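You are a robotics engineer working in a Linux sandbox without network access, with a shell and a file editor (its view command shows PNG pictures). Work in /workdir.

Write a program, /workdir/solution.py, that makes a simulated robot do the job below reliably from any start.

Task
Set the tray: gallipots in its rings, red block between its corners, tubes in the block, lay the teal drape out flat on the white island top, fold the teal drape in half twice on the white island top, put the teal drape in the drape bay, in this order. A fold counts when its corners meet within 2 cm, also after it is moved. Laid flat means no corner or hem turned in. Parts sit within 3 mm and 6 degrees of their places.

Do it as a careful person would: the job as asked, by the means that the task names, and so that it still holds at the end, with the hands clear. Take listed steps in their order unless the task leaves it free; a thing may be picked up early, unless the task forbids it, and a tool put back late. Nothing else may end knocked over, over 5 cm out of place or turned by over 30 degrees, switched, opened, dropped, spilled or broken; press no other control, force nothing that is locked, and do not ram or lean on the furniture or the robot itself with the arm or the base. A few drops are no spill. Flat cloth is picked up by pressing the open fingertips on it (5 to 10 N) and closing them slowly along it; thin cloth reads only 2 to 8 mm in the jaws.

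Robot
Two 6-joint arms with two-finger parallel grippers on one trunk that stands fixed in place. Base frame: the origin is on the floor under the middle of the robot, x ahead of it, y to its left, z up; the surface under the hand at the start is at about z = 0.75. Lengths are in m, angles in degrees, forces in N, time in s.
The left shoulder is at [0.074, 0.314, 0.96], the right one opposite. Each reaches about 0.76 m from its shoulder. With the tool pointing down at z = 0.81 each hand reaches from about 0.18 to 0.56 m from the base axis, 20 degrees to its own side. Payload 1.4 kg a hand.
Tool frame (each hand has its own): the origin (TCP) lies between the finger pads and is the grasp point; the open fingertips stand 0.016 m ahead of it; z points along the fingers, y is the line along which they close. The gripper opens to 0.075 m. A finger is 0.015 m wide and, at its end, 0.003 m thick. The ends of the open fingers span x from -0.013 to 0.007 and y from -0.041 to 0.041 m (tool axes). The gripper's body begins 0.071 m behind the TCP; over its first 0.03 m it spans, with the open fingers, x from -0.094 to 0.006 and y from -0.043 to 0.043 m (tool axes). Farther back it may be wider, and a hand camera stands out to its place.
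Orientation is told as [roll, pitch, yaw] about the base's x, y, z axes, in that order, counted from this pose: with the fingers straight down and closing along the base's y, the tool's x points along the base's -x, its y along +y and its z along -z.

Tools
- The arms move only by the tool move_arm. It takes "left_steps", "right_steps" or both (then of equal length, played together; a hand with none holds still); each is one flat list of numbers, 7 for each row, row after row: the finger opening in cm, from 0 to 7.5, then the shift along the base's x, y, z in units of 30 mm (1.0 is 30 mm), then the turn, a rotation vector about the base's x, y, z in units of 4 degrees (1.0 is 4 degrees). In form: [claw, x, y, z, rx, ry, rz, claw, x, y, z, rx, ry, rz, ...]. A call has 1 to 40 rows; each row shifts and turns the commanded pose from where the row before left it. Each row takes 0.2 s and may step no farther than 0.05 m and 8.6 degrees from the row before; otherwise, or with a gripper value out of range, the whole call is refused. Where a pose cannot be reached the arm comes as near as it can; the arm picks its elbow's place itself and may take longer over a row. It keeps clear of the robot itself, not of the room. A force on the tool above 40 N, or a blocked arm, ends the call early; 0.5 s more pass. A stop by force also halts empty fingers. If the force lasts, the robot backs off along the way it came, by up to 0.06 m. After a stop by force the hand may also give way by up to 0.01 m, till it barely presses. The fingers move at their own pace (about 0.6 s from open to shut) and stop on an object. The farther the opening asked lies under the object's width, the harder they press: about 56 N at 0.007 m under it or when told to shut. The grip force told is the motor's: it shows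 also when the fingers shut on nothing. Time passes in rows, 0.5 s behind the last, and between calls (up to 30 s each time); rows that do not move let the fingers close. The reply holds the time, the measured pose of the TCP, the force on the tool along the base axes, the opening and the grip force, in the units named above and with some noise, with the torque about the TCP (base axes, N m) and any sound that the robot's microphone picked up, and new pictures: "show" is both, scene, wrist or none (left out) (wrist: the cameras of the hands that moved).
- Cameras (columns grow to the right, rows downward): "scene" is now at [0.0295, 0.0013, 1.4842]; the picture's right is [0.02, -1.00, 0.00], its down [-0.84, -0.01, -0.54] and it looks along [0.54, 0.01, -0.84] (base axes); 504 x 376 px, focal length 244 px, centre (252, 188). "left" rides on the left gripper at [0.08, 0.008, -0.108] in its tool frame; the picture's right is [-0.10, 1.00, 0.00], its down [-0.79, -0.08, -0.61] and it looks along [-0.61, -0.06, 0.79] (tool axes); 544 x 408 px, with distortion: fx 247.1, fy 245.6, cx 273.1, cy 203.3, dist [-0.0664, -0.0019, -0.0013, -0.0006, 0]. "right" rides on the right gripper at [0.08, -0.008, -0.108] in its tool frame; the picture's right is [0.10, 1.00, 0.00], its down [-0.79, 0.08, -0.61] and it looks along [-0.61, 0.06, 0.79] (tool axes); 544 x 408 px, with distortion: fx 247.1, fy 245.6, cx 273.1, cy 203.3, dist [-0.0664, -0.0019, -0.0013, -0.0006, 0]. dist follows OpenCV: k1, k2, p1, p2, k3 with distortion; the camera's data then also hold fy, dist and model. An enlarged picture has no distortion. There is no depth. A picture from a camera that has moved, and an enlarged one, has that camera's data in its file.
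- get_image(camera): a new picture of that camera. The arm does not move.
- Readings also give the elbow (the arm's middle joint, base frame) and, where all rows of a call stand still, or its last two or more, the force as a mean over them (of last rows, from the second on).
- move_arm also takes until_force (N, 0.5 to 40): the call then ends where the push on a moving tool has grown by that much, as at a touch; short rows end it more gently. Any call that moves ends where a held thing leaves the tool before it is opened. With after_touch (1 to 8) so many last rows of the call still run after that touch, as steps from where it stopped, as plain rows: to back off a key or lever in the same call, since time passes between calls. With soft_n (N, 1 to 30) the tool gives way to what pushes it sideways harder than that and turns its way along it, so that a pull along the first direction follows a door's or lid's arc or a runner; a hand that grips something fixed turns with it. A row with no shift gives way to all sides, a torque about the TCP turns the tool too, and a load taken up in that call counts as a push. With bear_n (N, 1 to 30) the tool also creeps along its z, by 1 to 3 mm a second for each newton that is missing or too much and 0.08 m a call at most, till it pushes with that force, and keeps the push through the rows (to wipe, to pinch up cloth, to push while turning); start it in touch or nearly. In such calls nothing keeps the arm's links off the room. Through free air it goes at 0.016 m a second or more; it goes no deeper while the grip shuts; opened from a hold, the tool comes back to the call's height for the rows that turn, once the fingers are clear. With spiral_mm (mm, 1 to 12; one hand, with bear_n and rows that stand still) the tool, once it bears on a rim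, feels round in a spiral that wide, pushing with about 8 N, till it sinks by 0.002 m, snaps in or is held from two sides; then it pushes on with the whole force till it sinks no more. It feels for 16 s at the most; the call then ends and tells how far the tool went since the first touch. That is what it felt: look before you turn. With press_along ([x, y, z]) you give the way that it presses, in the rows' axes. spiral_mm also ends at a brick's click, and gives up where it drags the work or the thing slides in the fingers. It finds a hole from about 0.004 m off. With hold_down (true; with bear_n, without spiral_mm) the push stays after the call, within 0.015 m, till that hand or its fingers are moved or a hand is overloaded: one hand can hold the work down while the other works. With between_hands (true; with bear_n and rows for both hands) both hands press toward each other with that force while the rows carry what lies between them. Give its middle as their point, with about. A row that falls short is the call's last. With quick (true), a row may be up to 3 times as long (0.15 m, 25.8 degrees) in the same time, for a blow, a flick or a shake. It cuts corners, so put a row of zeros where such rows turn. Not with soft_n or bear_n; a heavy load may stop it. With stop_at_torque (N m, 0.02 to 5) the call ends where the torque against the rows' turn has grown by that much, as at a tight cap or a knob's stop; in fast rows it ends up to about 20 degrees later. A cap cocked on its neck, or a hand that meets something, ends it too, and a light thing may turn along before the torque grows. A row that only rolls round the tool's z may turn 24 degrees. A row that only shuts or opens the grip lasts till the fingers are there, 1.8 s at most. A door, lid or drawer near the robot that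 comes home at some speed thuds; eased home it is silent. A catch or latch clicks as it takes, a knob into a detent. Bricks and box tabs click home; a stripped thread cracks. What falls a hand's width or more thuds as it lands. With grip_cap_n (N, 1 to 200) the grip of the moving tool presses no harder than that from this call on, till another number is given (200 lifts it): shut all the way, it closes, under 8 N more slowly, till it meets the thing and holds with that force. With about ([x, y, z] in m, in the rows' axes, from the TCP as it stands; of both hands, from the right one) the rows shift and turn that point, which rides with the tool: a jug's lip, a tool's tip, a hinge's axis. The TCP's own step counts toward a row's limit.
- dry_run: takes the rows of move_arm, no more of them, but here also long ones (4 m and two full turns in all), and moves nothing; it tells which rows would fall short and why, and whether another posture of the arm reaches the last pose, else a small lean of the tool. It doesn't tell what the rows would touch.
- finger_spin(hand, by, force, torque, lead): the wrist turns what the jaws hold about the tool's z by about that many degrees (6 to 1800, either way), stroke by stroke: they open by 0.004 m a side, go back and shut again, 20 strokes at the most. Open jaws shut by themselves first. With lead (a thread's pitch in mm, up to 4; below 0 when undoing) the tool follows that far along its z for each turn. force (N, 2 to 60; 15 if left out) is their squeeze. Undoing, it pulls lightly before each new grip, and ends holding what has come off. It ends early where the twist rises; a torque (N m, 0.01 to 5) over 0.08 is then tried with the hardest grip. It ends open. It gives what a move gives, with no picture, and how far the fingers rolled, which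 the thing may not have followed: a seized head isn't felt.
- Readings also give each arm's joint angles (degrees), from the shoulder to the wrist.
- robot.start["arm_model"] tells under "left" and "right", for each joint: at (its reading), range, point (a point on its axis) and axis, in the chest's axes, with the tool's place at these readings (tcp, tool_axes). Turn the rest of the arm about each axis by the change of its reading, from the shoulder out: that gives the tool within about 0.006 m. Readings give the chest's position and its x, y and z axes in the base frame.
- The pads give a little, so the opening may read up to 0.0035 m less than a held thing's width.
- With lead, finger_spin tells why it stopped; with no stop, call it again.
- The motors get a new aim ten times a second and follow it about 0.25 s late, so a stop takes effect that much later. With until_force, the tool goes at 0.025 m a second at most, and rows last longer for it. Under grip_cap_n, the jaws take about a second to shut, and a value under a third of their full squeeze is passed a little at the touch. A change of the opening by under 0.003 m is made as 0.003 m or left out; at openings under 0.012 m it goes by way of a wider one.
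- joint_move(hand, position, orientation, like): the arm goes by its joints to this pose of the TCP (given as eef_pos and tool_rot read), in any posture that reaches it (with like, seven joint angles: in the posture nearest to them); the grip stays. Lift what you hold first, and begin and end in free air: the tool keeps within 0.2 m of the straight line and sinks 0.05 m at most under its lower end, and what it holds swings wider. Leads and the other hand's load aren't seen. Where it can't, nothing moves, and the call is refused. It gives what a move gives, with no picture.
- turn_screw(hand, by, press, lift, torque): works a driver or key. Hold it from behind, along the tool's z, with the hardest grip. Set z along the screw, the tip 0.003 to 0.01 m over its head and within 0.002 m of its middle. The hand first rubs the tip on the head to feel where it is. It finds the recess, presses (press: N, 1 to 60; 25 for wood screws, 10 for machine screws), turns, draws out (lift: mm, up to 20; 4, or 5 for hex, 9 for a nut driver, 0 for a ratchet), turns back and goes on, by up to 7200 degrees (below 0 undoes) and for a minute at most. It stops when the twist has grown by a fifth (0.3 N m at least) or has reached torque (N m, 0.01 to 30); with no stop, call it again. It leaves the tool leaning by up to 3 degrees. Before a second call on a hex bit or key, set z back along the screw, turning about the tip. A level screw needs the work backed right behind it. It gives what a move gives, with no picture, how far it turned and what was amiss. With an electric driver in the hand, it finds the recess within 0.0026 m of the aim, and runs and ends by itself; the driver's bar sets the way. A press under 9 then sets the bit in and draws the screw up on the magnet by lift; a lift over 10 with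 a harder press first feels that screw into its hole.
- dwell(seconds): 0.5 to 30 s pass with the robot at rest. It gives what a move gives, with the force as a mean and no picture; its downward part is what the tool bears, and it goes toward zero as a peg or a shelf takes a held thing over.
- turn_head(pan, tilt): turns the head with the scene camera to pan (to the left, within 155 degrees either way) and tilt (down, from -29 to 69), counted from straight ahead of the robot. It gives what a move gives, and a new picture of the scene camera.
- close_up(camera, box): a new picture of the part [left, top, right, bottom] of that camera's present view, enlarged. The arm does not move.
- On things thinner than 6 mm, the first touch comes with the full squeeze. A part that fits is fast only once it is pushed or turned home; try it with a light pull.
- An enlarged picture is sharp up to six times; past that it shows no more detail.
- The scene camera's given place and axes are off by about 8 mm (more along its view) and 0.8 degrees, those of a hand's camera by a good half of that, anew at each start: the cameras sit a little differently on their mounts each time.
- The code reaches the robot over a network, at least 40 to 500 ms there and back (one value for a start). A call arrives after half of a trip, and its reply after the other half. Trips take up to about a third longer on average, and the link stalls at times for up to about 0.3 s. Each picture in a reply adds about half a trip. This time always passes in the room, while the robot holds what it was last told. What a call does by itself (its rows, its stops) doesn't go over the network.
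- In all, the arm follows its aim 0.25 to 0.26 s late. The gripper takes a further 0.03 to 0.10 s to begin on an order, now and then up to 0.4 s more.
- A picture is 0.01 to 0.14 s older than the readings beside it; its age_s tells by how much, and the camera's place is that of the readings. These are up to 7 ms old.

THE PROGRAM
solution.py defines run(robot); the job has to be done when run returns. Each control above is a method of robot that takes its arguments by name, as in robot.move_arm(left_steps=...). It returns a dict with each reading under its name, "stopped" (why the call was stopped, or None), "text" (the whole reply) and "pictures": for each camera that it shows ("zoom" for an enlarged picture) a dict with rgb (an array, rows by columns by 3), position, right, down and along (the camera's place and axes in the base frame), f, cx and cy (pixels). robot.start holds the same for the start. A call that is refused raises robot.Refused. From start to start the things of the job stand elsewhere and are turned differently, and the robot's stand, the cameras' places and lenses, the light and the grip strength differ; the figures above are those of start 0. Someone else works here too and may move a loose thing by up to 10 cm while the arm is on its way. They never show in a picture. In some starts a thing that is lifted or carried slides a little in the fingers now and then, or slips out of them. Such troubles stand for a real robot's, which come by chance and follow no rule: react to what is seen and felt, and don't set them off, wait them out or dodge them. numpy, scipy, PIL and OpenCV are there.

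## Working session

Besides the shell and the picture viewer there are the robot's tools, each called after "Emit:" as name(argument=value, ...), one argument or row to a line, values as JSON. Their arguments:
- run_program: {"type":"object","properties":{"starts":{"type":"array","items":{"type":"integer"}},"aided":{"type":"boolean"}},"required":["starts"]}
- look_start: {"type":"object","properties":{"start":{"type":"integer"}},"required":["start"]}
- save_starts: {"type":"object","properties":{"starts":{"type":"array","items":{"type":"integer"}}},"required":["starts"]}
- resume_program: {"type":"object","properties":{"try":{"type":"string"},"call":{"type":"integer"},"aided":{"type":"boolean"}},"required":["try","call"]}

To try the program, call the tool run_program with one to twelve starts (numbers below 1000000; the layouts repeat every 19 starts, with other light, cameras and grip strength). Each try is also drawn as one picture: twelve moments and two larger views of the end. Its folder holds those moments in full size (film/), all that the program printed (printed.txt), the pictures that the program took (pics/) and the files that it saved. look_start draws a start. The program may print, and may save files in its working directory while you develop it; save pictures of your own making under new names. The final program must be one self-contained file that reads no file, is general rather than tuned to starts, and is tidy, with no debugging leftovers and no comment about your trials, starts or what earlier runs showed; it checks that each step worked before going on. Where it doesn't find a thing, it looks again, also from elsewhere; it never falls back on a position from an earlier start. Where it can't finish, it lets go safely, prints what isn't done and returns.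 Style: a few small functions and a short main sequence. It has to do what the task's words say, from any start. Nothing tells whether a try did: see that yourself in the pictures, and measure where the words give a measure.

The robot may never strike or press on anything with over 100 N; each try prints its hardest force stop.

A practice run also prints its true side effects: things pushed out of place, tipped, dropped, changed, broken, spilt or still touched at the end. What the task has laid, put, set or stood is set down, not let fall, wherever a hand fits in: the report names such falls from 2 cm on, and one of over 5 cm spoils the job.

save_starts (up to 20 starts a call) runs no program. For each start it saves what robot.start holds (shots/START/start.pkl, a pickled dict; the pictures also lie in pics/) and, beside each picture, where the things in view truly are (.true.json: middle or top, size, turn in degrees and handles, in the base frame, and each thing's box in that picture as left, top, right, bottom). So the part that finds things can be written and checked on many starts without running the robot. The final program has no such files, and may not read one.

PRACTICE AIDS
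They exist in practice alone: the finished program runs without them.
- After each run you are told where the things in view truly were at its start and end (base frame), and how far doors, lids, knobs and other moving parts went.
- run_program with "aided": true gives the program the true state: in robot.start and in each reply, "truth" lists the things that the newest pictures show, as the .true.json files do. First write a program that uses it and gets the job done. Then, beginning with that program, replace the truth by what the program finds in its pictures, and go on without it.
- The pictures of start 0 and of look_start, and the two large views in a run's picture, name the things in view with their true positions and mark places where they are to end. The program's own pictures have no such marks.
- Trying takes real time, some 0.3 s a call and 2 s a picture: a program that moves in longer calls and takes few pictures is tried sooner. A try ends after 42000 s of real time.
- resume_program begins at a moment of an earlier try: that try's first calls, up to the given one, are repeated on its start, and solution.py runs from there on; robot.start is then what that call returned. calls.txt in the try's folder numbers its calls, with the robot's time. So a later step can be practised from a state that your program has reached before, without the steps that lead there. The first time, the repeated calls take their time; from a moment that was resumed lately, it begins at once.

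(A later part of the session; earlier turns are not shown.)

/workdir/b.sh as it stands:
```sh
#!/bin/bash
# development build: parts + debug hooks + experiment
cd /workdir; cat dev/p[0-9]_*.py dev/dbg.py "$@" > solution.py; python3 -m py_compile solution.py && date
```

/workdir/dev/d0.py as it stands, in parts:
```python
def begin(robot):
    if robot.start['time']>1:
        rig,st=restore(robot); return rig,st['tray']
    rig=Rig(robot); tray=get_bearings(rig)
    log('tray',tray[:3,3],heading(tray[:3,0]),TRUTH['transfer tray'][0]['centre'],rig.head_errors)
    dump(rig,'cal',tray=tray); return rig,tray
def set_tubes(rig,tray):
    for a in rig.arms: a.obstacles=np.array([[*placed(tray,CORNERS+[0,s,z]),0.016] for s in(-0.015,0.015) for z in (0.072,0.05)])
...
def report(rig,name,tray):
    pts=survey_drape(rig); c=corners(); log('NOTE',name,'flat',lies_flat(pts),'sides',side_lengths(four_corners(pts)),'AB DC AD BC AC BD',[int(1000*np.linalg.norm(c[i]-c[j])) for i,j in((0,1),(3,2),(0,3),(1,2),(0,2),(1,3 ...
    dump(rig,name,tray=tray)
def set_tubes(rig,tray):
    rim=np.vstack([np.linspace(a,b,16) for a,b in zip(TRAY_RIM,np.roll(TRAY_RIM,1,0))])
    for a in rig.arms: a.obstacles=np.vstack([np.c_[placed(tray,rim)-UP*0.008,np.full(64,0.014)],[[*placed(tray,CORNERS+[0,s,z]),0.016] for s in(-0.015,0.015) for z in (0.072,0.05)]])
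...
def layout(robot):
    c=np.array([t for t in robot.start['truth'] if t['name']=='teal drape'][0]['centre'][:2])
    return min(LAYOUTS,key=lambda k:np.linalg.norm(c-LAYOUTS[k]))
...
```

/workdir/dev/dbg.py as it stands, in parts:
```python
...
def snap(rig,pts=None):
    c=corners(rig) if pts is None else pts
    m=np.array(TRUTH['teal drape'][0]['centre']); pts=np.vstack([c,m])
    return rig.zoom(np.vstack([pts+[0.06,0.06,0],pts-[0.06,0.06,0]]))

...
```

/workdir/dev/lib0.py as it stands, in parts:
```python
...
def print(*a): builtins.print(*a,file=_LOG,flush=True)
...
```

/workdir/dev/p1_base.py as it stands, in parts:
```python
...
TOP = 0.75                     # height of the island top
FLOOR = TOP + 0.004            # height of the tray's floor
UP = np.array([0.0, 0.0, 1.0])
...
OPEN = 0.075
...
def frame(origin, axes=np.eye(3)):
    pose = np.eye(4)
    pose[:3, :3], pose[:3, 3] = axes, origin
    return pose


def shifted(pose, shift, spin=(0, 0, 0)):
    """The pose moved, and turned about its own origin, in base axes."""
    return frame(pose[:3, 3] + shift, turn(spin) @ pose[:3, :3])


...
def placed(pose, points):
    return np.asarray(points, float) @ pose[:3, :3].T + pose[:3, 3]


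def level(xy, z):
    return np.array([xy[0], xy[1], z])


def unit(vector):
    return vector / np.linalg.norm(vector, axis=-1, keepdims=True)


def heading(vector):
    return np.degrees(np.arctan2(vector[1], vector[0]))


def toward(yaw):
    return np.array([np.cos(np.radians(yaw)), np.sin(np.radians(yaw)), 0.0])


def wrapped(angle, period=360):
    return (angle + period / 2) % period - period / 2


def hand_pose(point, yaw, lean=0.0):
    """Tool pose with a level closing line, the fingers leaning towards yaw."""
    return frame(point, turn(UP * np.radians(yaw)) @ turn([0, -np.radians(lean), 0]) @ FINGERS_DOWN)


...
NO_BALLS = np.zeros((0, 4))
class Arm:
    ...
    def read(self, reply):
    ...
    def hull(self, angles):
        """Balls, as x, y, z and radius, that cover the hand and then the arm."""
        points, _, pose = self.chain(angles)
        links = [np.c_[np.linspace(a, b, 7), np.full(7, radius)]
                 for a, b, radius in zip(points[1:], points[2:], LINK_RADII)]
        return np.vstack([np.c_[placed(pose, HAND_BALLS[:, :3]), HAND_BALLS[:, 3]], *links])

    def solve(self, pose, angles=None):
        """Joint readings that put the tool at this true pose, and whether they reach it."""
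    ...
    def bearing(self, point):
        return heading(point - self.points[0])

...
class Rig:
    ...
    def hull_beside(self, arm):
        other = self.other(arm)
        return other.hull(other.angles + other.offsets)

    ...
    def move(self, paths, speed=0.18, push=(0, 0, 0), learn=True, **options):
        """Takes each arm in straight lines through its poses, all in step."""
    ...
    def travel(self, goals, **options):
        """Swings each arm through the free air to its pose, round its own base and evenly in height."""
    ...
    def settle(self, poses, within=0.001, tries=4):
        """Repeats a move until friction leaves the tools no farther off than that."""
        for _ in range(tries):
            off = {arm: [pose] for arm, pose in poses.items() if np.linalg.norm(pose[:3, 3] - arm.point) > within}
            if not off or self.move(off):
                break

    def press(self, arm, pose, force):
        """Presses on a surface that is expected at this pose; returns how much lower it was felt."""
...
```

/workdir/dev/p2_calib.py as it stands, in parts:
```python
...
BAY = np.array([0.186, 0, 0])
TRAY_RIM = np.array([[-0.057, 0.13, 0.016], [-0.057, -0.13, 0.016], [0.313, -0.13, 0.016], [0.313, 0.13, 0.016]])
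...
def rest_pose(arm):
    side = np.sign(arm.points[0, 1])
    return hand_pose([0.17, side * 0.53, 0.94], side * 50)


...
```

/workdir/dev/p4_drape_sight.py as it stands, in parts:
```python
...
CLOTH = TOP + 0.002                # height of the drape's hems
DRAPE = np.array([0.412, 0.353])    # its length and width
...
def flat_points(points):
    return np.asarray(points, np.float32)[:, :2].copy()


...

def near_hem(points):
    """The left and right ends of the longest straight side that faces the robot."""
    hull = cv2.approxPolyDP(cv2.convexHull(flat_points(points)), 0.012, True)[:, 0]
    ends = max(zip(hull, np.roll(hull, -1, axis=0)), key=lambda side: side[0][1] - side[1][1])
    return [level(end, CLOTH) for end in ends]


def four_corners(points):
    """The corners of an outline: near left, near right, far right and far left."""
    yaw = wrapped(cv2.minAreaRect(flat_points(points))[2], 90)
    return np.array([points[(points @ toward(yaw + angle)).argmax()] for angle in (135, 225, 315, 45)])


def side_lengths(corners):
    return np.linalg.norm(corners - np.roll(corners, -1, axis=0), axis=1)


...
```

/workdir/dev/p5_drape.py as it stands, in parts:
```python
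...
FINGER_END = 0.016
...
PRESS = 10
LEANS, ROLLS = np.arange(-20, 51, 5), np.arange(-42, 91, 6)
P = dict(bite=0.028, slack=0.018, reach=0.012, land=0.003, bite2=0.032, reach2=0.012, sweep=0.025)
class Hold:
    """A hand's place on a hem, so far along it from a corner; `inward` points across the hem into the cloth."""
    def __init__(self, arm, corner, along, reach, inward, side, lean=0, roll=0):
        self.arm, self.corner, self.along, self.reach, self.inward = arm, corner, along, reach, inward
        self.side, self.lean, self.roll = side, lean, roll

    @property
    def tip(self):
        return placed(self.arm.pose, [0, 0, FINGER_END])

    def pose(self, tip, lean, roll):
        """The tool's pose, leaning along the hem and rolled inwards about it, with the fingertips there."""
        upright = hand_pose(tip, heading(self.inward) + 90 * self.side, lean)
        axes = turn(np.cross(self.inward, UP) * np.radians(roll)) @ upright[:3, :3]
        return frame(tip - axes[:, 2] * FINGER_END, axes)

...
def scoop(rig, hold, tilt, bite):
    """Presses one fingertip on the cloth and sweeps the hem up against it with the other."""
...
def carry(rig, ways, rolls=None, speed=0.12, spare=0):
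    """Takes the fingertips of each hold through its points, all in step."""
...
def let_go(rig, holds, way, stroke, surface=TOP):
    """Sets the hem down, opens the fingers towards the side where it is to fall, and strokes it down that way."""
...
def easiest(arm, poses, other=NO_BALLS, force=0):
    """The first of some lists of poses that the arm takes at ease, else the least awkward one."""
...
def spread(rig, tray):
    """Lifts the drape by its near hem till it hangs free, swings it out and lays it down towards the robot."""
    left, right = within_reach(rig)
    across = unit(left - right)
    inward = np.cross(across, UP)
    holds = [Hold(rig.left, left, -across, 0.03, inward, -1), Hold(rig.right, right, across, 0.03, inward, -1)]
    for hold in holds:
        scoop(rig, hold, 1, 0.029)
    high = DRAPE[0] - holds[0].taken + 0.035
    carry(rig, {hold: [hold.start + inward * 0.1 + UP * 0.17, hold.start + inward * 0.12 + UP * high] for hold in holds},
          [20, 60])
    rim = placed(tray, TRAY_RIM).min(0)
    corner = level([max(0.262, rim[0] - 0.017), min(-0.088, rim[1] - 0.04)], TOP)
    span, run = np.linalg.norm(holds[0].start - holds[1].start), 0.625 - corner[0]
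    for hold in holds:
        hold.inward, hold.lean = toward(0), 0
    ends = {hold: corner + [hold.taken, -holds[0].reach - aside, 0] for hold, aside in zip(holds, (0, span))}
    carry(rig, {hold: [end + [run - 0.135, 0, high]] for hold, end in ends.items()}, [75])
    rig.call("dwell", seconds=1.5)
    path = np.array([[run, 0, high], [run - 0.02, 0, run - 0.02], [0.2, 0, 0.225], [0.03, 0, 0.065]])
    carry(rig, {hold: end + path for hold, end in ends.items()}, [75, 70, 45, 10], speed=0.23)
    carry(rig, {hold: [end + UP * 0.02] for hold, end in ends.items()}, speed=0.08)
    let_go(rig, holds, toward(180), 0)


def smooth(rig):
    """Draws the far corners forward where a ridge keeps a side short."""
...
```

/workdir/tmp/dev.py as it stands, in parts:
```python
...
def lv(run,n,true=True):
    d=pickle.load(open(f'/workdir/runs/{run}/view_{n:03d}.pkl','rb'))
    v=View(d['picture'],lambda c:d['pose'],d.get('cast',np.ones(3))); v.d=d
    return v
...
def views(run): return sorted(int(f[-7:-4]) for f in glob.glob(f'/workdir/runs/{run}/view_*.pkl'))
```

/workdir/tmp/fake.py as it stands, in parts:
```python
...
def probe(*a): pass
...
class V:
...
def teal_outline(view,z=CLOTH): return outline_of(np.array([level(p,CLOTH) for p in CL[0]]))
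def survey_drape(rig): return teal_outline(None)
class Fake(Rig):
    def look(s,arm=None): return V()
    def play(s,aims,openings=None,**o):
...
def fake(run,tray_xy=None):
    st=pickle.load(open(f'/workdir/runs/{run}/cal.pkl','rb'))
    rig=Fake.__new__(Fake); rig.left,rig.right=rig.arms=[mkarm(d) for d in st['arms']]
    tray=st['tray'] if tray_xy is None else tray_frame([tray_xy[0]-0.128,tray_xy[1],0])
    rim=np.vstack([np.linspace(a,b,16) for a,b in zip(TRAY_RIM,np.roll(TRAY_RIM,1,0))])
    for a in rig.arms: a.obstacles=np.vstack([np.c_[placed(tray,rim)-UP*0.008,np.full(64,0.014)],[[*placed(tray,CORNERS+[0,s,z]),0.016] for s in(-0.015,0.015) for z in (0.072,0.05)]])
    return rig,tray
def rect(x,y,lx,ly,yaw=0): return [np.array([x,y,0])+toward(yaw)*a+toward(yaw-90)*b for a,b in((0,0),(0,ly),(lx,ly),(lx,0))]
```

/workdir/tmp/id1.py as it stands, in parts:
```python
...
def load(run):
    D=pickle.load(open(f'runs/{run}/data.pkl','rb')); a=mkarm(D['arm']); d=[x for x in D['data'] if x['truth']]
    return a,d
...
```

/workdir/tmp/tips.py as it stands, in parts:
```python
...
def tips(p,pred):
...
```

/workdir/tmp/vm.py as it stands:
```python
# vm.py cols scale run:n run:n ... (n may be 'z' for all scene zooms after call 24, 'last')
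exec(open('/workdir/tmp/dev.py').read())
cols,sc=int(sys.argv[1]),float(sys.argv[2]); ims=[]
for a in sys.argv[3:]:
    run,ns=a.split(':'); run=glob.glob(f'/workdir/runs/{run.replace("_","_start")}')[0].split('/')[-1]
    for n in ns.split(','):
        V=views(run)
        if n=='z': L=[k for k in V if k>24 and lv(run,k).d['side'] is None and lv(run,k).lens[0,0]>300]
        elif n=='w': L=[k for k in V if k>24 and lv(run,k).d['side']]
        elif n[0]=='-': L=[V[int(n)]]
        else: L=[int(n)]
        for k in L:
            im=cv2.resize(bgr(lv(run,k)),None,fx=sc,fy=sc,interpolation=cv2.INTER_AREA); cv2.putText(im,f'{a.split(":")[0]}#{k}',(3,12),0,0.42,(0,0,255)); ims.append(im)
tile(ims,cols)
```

View /workdir/tmp/m.png

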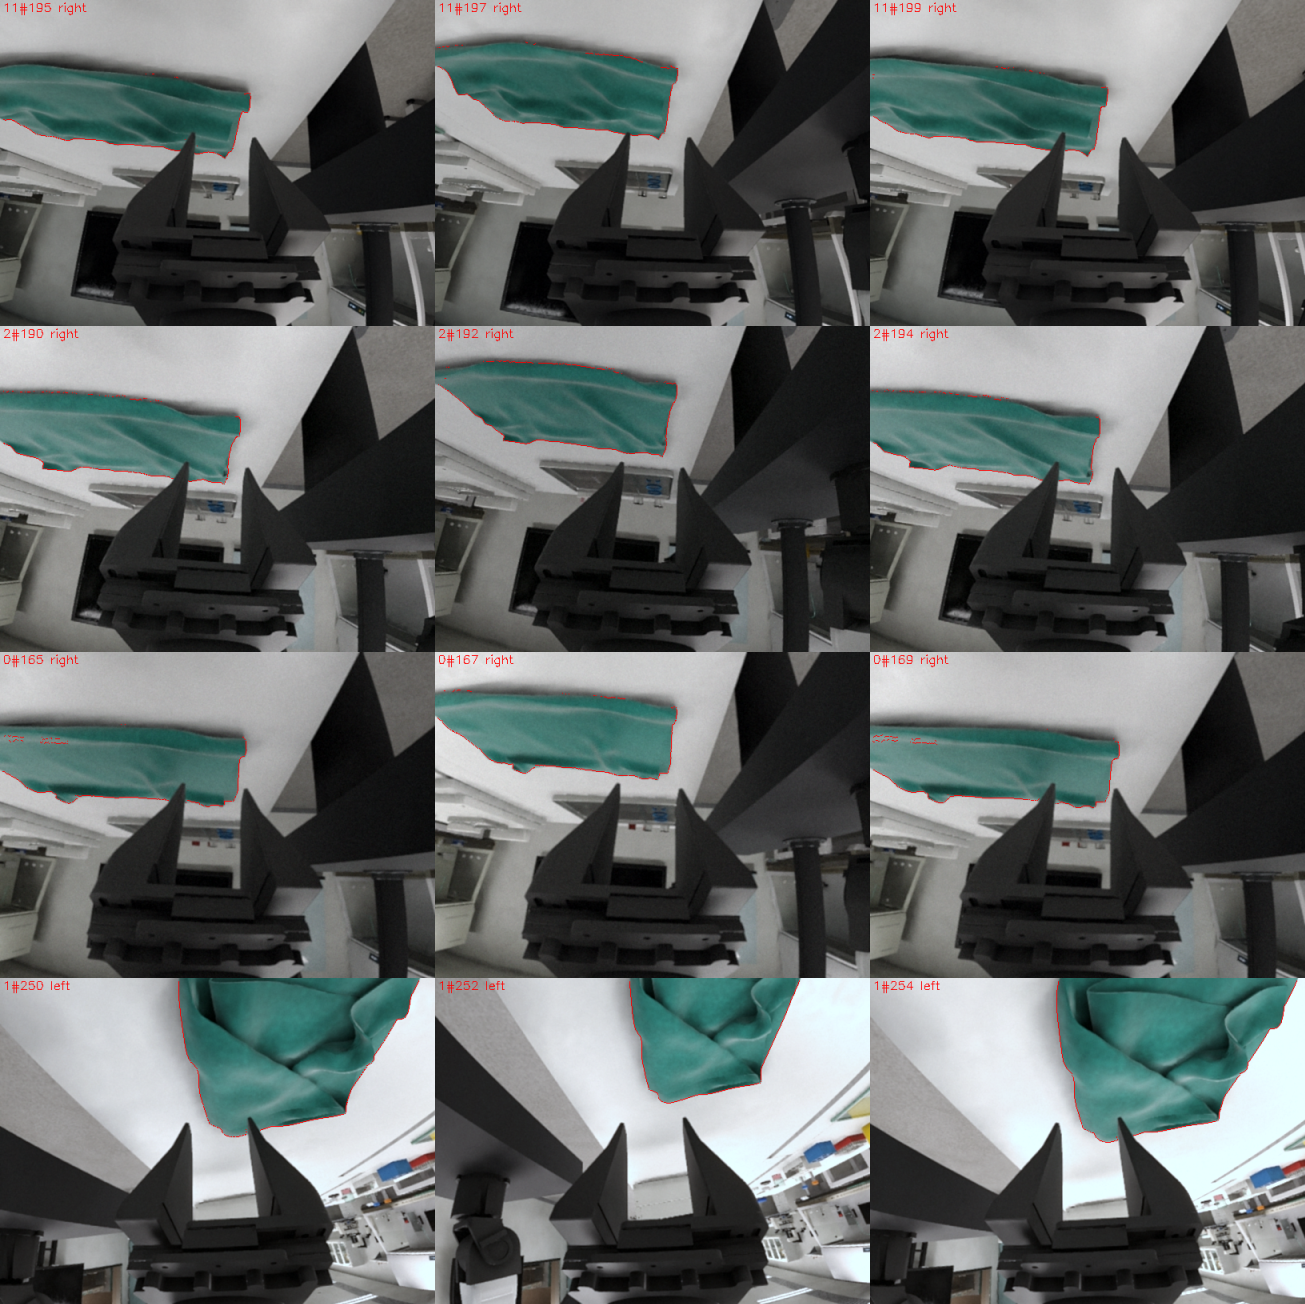

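```bash
cd /workdir && python3 - <<'E'
s=open('dev/p5_drape.py').read()
s=s.replace("np.arange(-20, 51, 5)","np.arange(-35, 51, 5)")
s=s.replace("""        self.side, self.lean, self.roll = side, lean, roll

    @property
    def tip(self):
        return placed(self.arm.pose, [0, 0, FINGER_END])
""","""        self.side, self.lean, self.roll = side, lean, roll
        self.aside = 0      # from the middle of the fingertips to the guided one, along the tool's y

    @property
    def tip(self):
        return placed(self.arm.pose, [0, self.aside, FINGER_END])
""")
s=s.replace("return frame(tip - axes[:, 2] * FINGER_END, axes)","return frame(tip - axes @ [0, self.aside, FINGER_END], axes)")
s=s.replace("corner = level([max(0.262, rim[0] - 0.017), min(-0.088, rim[1] - 0.04)], TOP)","corner = level([max(0.262, rim[0] - 0.017), rim[1] - 0.037], TOP)")
open('dev/p5_drape.py','w').write(s)
E
cat > dev/y0.py <<'E'

P.update(reach=0.015,slack=0.004,roll=-12,rollR=-12,land=0.003,leanL=15,arc=0.016)
def pairs(rig,name,ps=((0,3),(1,2))):
    c=corners(rig); log('NOTE',name,[((c[a]-c[b])*1000).round().astype(int).tolist() for a,b in ps]); return c
def lay_down(rig,holds,way,surface):
    widths,aims=[0.008,0.02,0.032],{}
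    for hold in holds:
        pose=shifted(hold.arm.pose,UP*(surface+0.003-hold.tip[2]))
        for _ in range(2):
            lower=rig.press(hold.arm,pose,4)
            log('NOTE touch',hold.arm.side,round(lower,4),(hold.arm.pose-pose)[:2,3],'roll',np.degrees(np.arcsin(pose[:3,2]@way)).round(),'lean',np.degrees(np.arcsin(pose[:3,2]@np.cross(way,UP))).round(),'J3',np.degrees(hold.arm.angles[2]).round())
            if abs(lower)<0.006: break
        hold.foot=level(hold.tip,surface)
        sign=np.sign(pose[:3,1]@way); closing=pose[:3,1]*sign
        hold.arm_aims=aims[hold.arm]=hold.arm.aims([shifted(hold.arm.pose,closing*w/2+UP*(0.004+max(0,-closing[2])*w)) for w in widths],np.zeros(3))
        hold.aside,hold.roll=-sign*widths[-1]/2,6
    pairs(rig,'down'); probe(rig,'down')
    rig.play(aims,{hold.arm:widths for hold in holds}); probe(rig,'opened')
    carry(rig,{hold:hold.foot+np.outer([0,0.014,0.028,0.04],way)+np.outer([P['arc'],P['arc'],0.009,0.005],UP) for hold in holds},speed=0.05)
    carry(rig,{hold:[hold.foot+way*0.04+UP*0.04,hold.foot+UP*0.1] for hold in holds})
    for hold in holds[::-1]: rig.travel({hold.arm:rest_pose(hold.arm)})
def fold(rig,holds,length,tilt,bite,far):
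    way=holds[0].inward
    for hold in holds[::-1]:
        scoop(rig,hold,tilt,bite)
        carry(rig,{hold:[hold.start+UP*0.015]},speed=0.08)
    span,half=np.linalg.norm(holds[0].start-holds[1].start),length/2-bite
    ahead=0.255-np.mean([hold.start[0] for hold in holds]); high=length-bite+0.055-(far-0.255)
    carry(rig,{hold:hold.start+hold.along*P['slack']/2+np.outer([0,ahead,ahead,ahead+0.02],way)+np.outer([0.06,half,high,half],UP) for hold in holds})
    free={hold:hold.corner+way*(far-np.mean([h.corner[0] for h in holds])) for hold in holds}
    def ends():
        ends={hold:level(free[hold]+hold.along*hold.reach-way*(hold.taken+P['land']),TOP) for hold in holds}
        closer=np.linalg.norm(ends[holds[0]]-ends[holds[1]])-span
        log('NOTE closer',round(closer,4))
        return {hold:ends[hold]+hold.along*max(0,closer+P['slack'])/2 for hold in holds}
    for hold in holds: hold.roll=P['roll'] if hold.arm is rig.left else P['rollR']
    holds[0].lean=max(holds[0].lean,P['leanL']); seen=set()
    for short,up in (([],[]),([0.5],[0.68]),([0.27],[0.44]),([0.1],[0.24])):
        if short: carry(rig,{hold:end+half*(np.outer(up,UP)-np.outer(short,way)) for hold,end in ends().items()},speed=0.1)
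        for hold in holds[::-1] if short!=[0.5] else []:
            corner=sight_corner(teal_outline(rig.look(hold.arm)),free[hold],hold.along,-way,0.03 if hold in seen else 0.06)
            c=corners(); true=c[np.linalg.norm(c-free[hold],axis=1).argmin()]
            log('NOTE free',hold.arm.side,None if corner is None else ((corner-free[hold])[:2]*1000).round(),None if corner is None else ((corner-true)[:2]*1000).round())
            if corner is not None:
                for other in set(holds)-seen-{hold}: free[other]=free[other]+corner-free[hold]
                free[hold]=corner; seen.add(hold)
    last=ends()
    carry(rig,{hold:[end+UP*0.02] for hold,end in last.items()},speed=0.08)
    rig.settle({hold.arm:shifted(hold.arm.pose,end+UP*0.018-hold.tip) for hold,end in last.items()},0.0015,2)
    lay_down(rig,holds,way,CLOTH)
def fold1(rig,tray):
    left,right,far_right,far_left=four_corners(survey_drape(rig))
    way=unit(far_left+far_right-left-right); across=np.cross(UP,way)
    holds=[Hold(rig.left,left,-across,P['reach'],way,-1,lean=15),Hold(rig.right,right,across,P['reach'],way,-1)]
    fold(rig,holds,DRAPE[0],1,0.028,tray[0,3]+0.125)
def fold2(rig,tray):
    left,right,far_right,far_left=four_corners(survey_drape(rig))
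    way=unit(far_left+far_right-left-right); across=np.cross(UP,way)
    holds=[Hold(rig.left,left,-across,0.018,way,-1,lean=15),Hold(rig.right,right,across,0.018,way,-1,lean=-25)]
    fold(rig,holds,DRAPE[1],3,0.032,max(0.425,tray[0,3]+0.1))
def fingertip_poses(rig,arm,tips,force,other,yaws=(0,45,-45,90,-90),leans=range(10,51,5)):
    hands=(hand_pose([0,0,0],arm.bearing(tips[len(tips)//2])+yaw,lean) for lean in leans for yaw in yaws)
    return easiest(arm,([shifted(hand,level(tip,CLOTH)-hand[:3,2]*FINGER_END) for tip in tips] for hand in hands),other,force)
def put_finger(rig,arm,pose,force):
    arm.opening=0
    rig.travel({arm:shifted(pose,UP*0.05)})
    for _ in range(3):
        if abs(rig.press(arm,pose,force))<0.004: break
def lift_fingers(rig,arms):
    rig.move({arm:[shifted(arm.pose,UP*0.012),shifted(arm.pose,UP*0.08)] for arm in arms},speed=0.08,learn=False)
    for arm in arms: rig.travel({arm:rest_pose(arm)})
def turn_strip(rig,tray):
    c=four_corners(survey_drape(rig)); mid=c.mean(0); a0=heading(c[0]+c[3]-c[1]-c[2]); y=placed(tray,TRAY_RIM)[:,1].min()
    x=max(0.445,tray[0,3]+0.11)
    knots=np.array([[*mid[:2],a0],[x-.015,y-.235,120],[x+.02,y-.205,150],[x,y-.14,180]])
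    path=np.vstack([np.linspace(a,b,4)[1:] for a,b in zip(knots,knots[1:])]); path=np.vstack([knots[:1],path])
    poses={}; other=NO_BALLS
    for arm,s in zip(rig.arms,(1,-1)):
        poses[arm]=fingertip_poses(rig,arm,[level(p,CLOTH)+s*0.12*toward(p[2]) for p in path],4,other,leans=range(30 if s>0 else 15,51,5))
        other=np.vstack([arm.hull(arm.solve(shifted(p,UP*z))[0]+arm.offsets) for p in poses[arm][-1:] for z in (0,0.08)])
        put_finger(rig,arm,poses[arm][0],4)
    rig.move({arm:poses[arm][1:] for arm in rig.arms},speed=0.08,push=-4*UP)
    lift_fingers(rig,rig.arms)
E
cat > tmp/t4.py <<'E'
exec(open('/workdir/tmp/fake.py').read())
exec(open('/workdir/dev/y0.py').read())
pairs=lambda *a:None
corners=lambda *a:np.zeros((4,3))
Fake.call=lambda s,*a,**k: None
Fake.zoom=lambda s,*a,**k: V()
_sc=sight_corner
def sight_corner(p,g,a,i,d): return g if sys._getframe(1).f_code.co_name=='fold' else _sc(p,g,a,i,d)
def attempt(name,f,*a):
    t=time.time()
    try: f(*a); print(' ',name,'ok %.0fs'%(time.time()-t))
    except Failed as e:
        import traceback; print(' ',name,'FAILED',e,[fr.name for fr in traceback.extract_tb(e.__traceback__)])
def log(*a):
    if 'touch' in a[0]: print('     ',a[1],*a[4:])
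    if 'press' in a[0]: print('      scoop',a[1],*a[3:5],*a[7:])
X=toward(0); Y=toward(90)
if __name__=='__main__':
  for run,xy in (('036_start14',(.428,.08)),('036_start5',(.478,.13)),('036_start17',(.428,.23)),('036_start5',(.478,.23))):
    print(run,xy)
    x0=max(.262,xy[0]-.202); y0=xy[1]-.167
    rig,tray=fake(run,xy); CL[0]=rect(x0,y0,.41,.353); attempt('fold1',fold1,rig,tray)
    CL[0]=rect(xy[0]-.21,y0,.21,.353); attempt('turn',turn_strip,rig,tray)
    CL[0]=rect(max(.268,xy[0]-.195),y0,.353,.207); attempt('fold2',fold2,rig,tray)
E
python3 tmp/t4.py
```

```text
036_start14 (0.428, 0.08)
      scoop right lean 0 J3 134
      scoop left lean 5 J3 70
      left roll 0.0 lean 15.0 J3 50.0
      right roll -12.0 lean 0.0 J3 90.0
  fold1 ok 1s
  turn ok 1s
      scoop right lean -25 J3 142
   clearance 0.012 press<scoop<fold<fold2
   clearance 0.008 press<scoop<fold<fold2<attempt
      scoop left lean 0 J3 58
   clearance 0.013 scoop<fold<fold2<attempt
   clearance 0.016 scoop<fold<fold2<attempt
      left roll 0.0 lean 15.0 J3 51.0
      right roll -11.0 lean -25.0 J3 100.0
  fold2 ok 1s
036_start5 (0.478, 0.13)
      scoop right lean 0 J3 139
      scoop left lean 15 J3 99
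      left roll 0.0 lean 15.0 J3 51.0
      right roll -12.0 lean 0.0 J3 78.0
  fold1 ok 1s
  turn ok 1s
      scoop right lean -25 J3 144
      scoop left lean 15 J3 98
      left roll -6.0 lean 15.0 J3 50.0
      right roll -11.0 lean -25.0 J3 96.0
  fold2 ok 1s
036_start17 (0.428, 0.23)
      scoop right lean 0 J3 149
      scoop left lean 5 J3 115
      left roll -12.0 lean 15.0 J3 79.0
      right roll -12.0 lean 0.0 J3 102.0
  fold1 ok 1s
  turn ok 1s
      scoop right lean -25 J3 151
   clearance 0.012 press<scoop<fold<fold2
   clearance 0.011 press<scoop<fold<fold2<attempt
      scoop left lean 0 J3 109
   clearance 0.013 scoop<fold<fold2<attempt
   clearance 0.018 scoop<fold<fold2<attempt
      left roll -12.0 lean 15.0 J3 79.0
      right roll -11.0 lean -25.0 J3 106.0
  fold2 ok 1s
036_start5 (0.478, 0.23)
      scoop right lean 0 J3 146
      scoop left lean 15 J3 122
      left roll -12.0 lean 15.0 J3 58.0
      right roll -12.0 lean 0.0 J3 84.0
  fold1 ok 1s
  turn ok 1s
      scoop right lean -25 J3 147
      scoop left lean 15 J3 121
      left roll -12.0 lean 15.0 J3 70.0
      right roll -11.0 lean -25.0 J3 98.0
  fold2 ok 1s
```

```bash
cd /workdir && sed -i 's/way,-1,lean=-25)/way,-1,lean=-35)/' dev/y0.py && python3 tmp/t4.py | grep -A8 -E "turn|036" | grep -v -E "fold1 ok" | head -60
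```

```text
036_start14 (0.428, 0.08)
      scoop right lean 0 J3 134
      scoop left lean 5 J3 70
      left roll 0.0 lean 15.0 J3 50.0
      right roll -12.0 lean 0.0 J3 90.0
  turn ok 1s
      scoop right lean -35 J3 136
      scoop left lean 0 J3 58
   clearance 0.029 carry<fold<fold2<attempt
      left roll 0.0 lean 15.0 J3 51.0
      right roll -10.0 lean -35.0 J3 97.0
  fold2 ok 1s
036_start5 (0.478, 0.13)
      scoop right lean 0 J3 139
      scoop left lean 15 J3 99
      left roll 0.0 lean 15.0 J3 51.0
      right roll -12.0 lean 0.0 J3 78.0
  turn ok 1s
      scoop right lean -35 J3 140
      scoop left lean 15 J3 98
      left roll -6.0 lean 15.0 J3 50.0
      right roll -10.0 lean -35.0 J3 95.0
  fold2 ok 1s
036_start17 (0.428, 0.23)
      scoop right lean 0 J3 149
      scoop left lean 5 J3 115
      left roll -12.0 lean 15.0 J3 79.0
      right roll -12.0 lean 0.0 J3 102.0
  turn ok 1s
      scoop right lean -35 J3 151
      scoop left lean 0 J3 109
      left roll -12.0 lean 15.0 J3 79.0
      right roll -10.0 lean -35.0 J3 108.0
  fold2 ok 1s
036_start5 (0.478, 0.23)
      scoop right lean 0 J3 146
      scoop left lean 15 J3 122
      left roll -12.0 lean 15.0 J3 58.0
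      right roll -12.0 lean 0.0 J3 84.0
  turn ok 1s
      scoop right lean -35 J3 147
      scoop left lean 15 J3 121
      left roll -12.0 lean 15.0 J3 70.0
      right roll -10.0 lean -35.0 J3 100.0
  fold2 ok 1s
```

```bash
cd /workdir && tail -22 runs/044_start3/log.txt | cut -c1-260; python3 tmp/vm.py 4 0.7 044_3:w,-1 >/dev/null
```

```text
#28 move_arm t=67.0 | r n=9 at [ 0.3024 -0.3177  0.8088] err [-0.3  0.6  0.7][-0.1  0.1 -0.3  0.5 -0.4  0. ] F[-1.5  0.8  1.7] w=0.0118 g=0.1 
#29 move_arm t=68.3 | r n=2 at [ 0.3037 -0.3188  0.78  ] err [ 1.1 -0.4  0.1][-0.1  0.  -0.1 -0.1 -0.   0. ] F[ 0.  -0.3  1.2] w=0.0118 g=0.0 
#30 move_arm t=70.7 | r n=7 at [ 0.3002 -0.3179  0.7657] err [-2.4  0.5 -2.6][ 0.1  0.5  0.1 -0.  -0.  -0.2] F[-1.5 -0.8  5.1] w=0.0118 g=0.0 
#31 move_arm t=73.1 | r n=7 at [ 0.3402 -0.3174  0.7669] err [ 0.4  0.6 -0.3][ 0.1  0.1 -0.1  0.   0.1  0.2] F[-4.5 -0.2  4.5] w=0.0118 g=0.1 
NOTE slide [ 0.3002 -0.3179  0.7672] [0.0396 0.     0.    ] [ 0.0399  0.0005 -0.0003]
#32 move_arm t=75.1 | r n=5 at [ 0.3399 -0.3179  0.8357] err [-0.2 -0.6 -1.4][-0.1  0.4 -0.2  0.1  0.1  0. ] F[-2.8  0.6 -1.5] w=0.0118 g=0.0 
#33 move_arm t=77.9 | r n=9 at [ 0.1692 -0.5299  0.9386] err [-0.8  0.1 -1.5][-0.   0.2  0.1 -0.   0.2  0.1] F[ 0.  1. -2.] w=0.0118 g=0.1 
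#34 turn_head t=79.3 {'pan': -6, 'tilt': 58}
#35 close_up t=None {'camera': 'scene', 'box': [230, 154, 345, 239]}
#36 move_arm t=86.8 | l n=28 at [ 0.3373 -0.0511  0.8402] err [-3.6 -0.4  4.3][ 0.4 -1.   0.8 -0.  -0.1  0.2] F[-4.8  6.5 -0.2] w=0.037 g=0.0 
#37 get_image t=None {'camera': 'left'} taken
#38 move_arm t=89.2 | l n=4 at [ 0.3364 -0.0553  0.7802] err [2.5 0.7 2.2][-0.3 -0.2 -0.2  0.3 -0.1 -0.3] F[ 1.3 -0.3  0.6] w=0.037 g=0.0 
#39 move_arm t=91.6 | l n=7 at [ 0.3324 -0.0566  0.7673] err [-1.7 -0.7  1.3][ 0.2 -0.1 -0.   0.2  0.   0.3] F[-2.4  3.2 11.2] w=0.037 g=0.1 
NOTE press left -0.0028 lean 0 off -0.0021 J3 68
#40 move_arm t=94.2 | l n=6 at [ 0.3442 -0.0575  0.7652] err [-4.8  2.9 -1.2][ 0.1  0.2 -0.1  1.2 -0.4  0.3] F[-3.4  2.1  9.5] w=0.0032 g=7.8 
#41 move_arm t=95.8 | l n=3 at [ 0.3486 -0.0575  0.7758] err [-0.2  3.  -2.4][-0.1  0.2  0.2  0.3  0.1 -0.4] F[ 1.2 -1.7 -2. ] w=0.0027 g=5.6 
NOTE scoop left 0.0027 taken 0.0269 reach 0.0314
NOTE clearance -0.01
NOTE FAILED the arms would get in each other's way ['run', 'spread', 'scoop', 'look_at_hem', 'travel', 'move', 'play']
#42 get_image t=None cpu=1.0 {'camera': 'scene'} taken
DRAPE [[381, -29, 759], [291, -360, 751], [488, -315, 751], [576, 9, 751]] {'top_z': 0.775, 'lies_open': 0.45}
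#43 close_up t=None {'camera': 'scene', 'box': [223, 147, 354, 245]}
```

View /workdir/tmp/m.png

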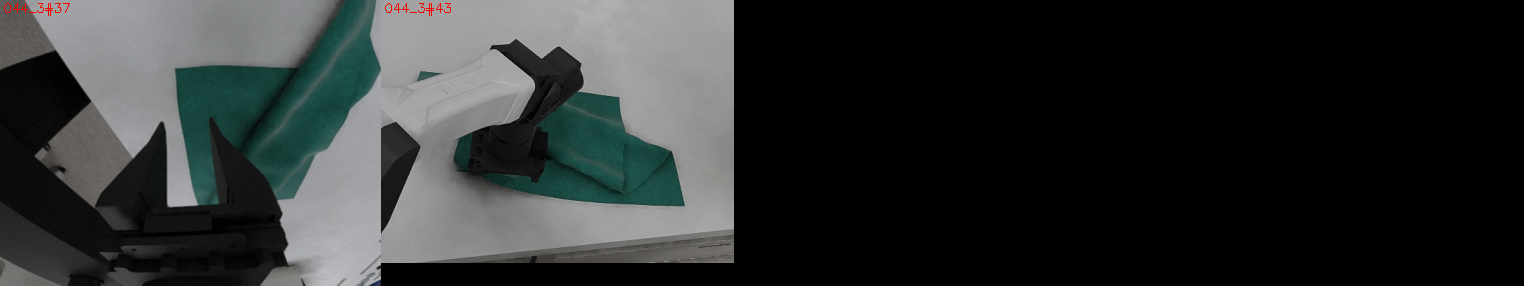

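```bash
cd /workdir && python3 - <<'E'
s=open('dev/p4_drape_sight.py').read()
a=s.index('def near_hem'); b=s.index('def four_corners')
s=s[:a]+'''def near_hem(points):
    """The left and right ends of the widest side that faces the robot and is about straight."""
    hull = cv2.approxPolyDP(cv2.convexHull(flat_points(points)), 0.005, True)[:, 0]
    hull = np.c_[hull, np.full(len(hull), CLOTH)]
    sides = [(a, b) for a in hull for b in hull
             if a[1] > b[1] and ((a - hull) @ np.cross(unit(a - b), UP)).max() < 0.022]
    return max(sides, key=lambda side: side[0][1] - side[1][1])


'''+s[b:]
open('dev/p4_drape_sight.py','w').write(s)
E
cat >> dev/y0.py <<'E'
def twist(rig,path,force=5):
    arm=rig.right; arm.opening=OPEN
    y0=-path[-1][1]/2
    poses=easiest(arm,([hand_pose(level(p,CLOTH+FINGER_END),y0+t+k) for p,t in path] for k in (0,20,-20,40)),rig.hull_beside(arm),force)
    rig.travel({arm:shifted(poses[0],UP*0.05)})
    for _ in range(3):
        if abs(rig.press(arm,poses[0],force))<0.004: break
    rig.move({arm:poses[1:]},speed=0.06,push=-force*UP)
    lift_fingers(rig,[arm])
def turn_packet(rig,tray):
    c=four_corners(survey_drape(rig)); mid=c.mean(0); a=wrapped(heading(c[2]+c[3]-c[0]-c[1]))
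    y=placed(tray,TRAY_RIM)[:,1].min(); aside=level([0.40,y-0.16],CLOTH)
    twist(rig,[(mid,0),(aside,-45-a/2),(level([0.42,y-0.125],CLOTH),-90-a)])
def stow(rig,tray):
    near,right,_,far=c=four_corners(survey_drape(rig))
    along,width=unit(far-near),side_lengths(c)[[0,2]].mean()
    hold=Hold(rig.left,near,along,np.linalg.norm(far-near)/2,np.cross(along,UP),1,lean=20)
    scoop(rig,hold,4,0.035); probe(rig,'held')
    end=placed(tray,BAY+[0,width/2-hold.taken+0.012,0])
    hold.inward=-tray[:3,1]; hold.roll=10
    carry(rig,{hold:[hold.start+UP*0.06,level([end[0],hold.start[1]+0.04],TOP+0.11)]},speed=0.08); probe(rig,'up')
    carry(rig,{hold:[end+hold.inward*0.1+UP*0.09,end+hold.inward*0.03+UP*0.05,end+UP*0.02]},speed=0.08); probe(rig,'in')
    let_go(rig,[hold],-hold.inward,0,FLOOR+0.002)
E
cat > dev/e21.py <<'E'
def run(robot):
    k=layout(robot)
    if k in (14,10,3,2): P.update(reach=0.03,slack=0.01)
    rig,tray=begin(robot); set_tubes(rig,tray); four=((1,2),(0,2),(3,2))
    try:
        spread(rig,tray); smooth(rig); report(rig,'flat',tray)
        fold1(rig,tray); report(rig,'fold1',tray); pairs(rig,'landed')
        turn_strip(rig,tray); report(rig,'turned',tray); pairs(rig,'turned')
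        fold2(rig,tray); report(rig,'fold2',tray); pairs(rig,'packet',four)
        turn_packet(rig,tray); report(rig,'twisted',tray); pairs(rig,'twisted',four)
        stow(rig,tray); report(rig,'bay',tray); pairs(rig,'bay',four)
    except Failed as e:
        import traceback; log('NOTE FAILED',e,[fr.name for fr in traceback.extract_tb(e.__traceback__)]); snap(rig)
E
cat > tmp/t5.py <<'E'
__name__='x'
exec(open('/workdir/tmp/t4.py').read())
for run,xy in (('036_start14',(.428,.08)),('036_start5',(.478,.13)),('036_start17',(.428,.23)),('036_start5',(.478,.23))):
    print(run,xy); y0=xy[1]-.167
    rig,tray=fake(run,xy); CL[0]=rect(.25,y0,.18,.205); attempt('twist',turn_packet,rig,tray)
    CL[0]=rect(.318,y0,.205,.18); attempt('stow',stow,rig,tray)
# near hem on saved starts
for k in range(19):
    st=pickle.load(open(f'/workdir/shots/{k}/start.pkl','rb'))
E
python3 tmp/t5.py; cat > tmp/t6.py <<'E'
exec(open('/workdir/tmp/dev.py').read())
for d in sorted(glob.glob('/workdir/runs/04[0-4]*')):
    run=d.split('/')[-1]
    Z=[n for n in views(run) if 22<n<40 and lv(run,n).d['side'] is None and lv(run,n).lens[0,0]>300]
    for n in Z:
        v=lv(run,n); p=teal_outline(v); c=np.array(v.d['truth']['teal drape'][0]['own_corners'])
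        if len(p)<100: continue
        a,b=near_hem(p); e=np.r_[(a-c[0])[:2],(b-c[1])[:2]]*1000
        if np.abs(e).max()>14: print(run,n,e.round())
E
python3 tmp/t6.py
```

```text
036_start14 (0.428, 0.08)
  twist ok 0s
      scoop left lean 20 J3 58
      left roll -11.0
  stow ok 0s
036_start5 (0.478, 0.13)
  twist ok 0s
      scoop left lean 20 J3 77
      left roll -11.0
  stow ok 0s
036_start17 (0.428, 0.23)
  twist ok 0s
      scoop left lean 20 J3 101
      left roll -11.0
  stow ok 0s
036_start5 (0.478, 0.23)
  twist ok 0s
      scoop left lean 20 J3 101
      left roll -11.0
  stow ok 0s
040_start3 27 [-19.   4. -12.   5.]
040_start3 36 [-19.   3. -12.   5.]
042_start2 23 [15.  2. 18.  4.]
042_start2 33 [14.  1. 18.  4.]
043_start3 27 [-16.   5.  -8.   5.]
043_start3 35 [-16.   4.  -8.   5.]
044_start2 23 [15.  3. 19.  3.]
044_start2 33 [15.  2. 19.  3.]
044_start3 27 [-22.  -1. -19.  -0.]
044_start3 35 [-23.  -1. -20.   1.]
```

```bash
cd /workdir && ./b.sh dev/d0.py dev/y0.py dev/e21.py
```

```text
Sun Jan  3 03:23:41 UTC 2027
```

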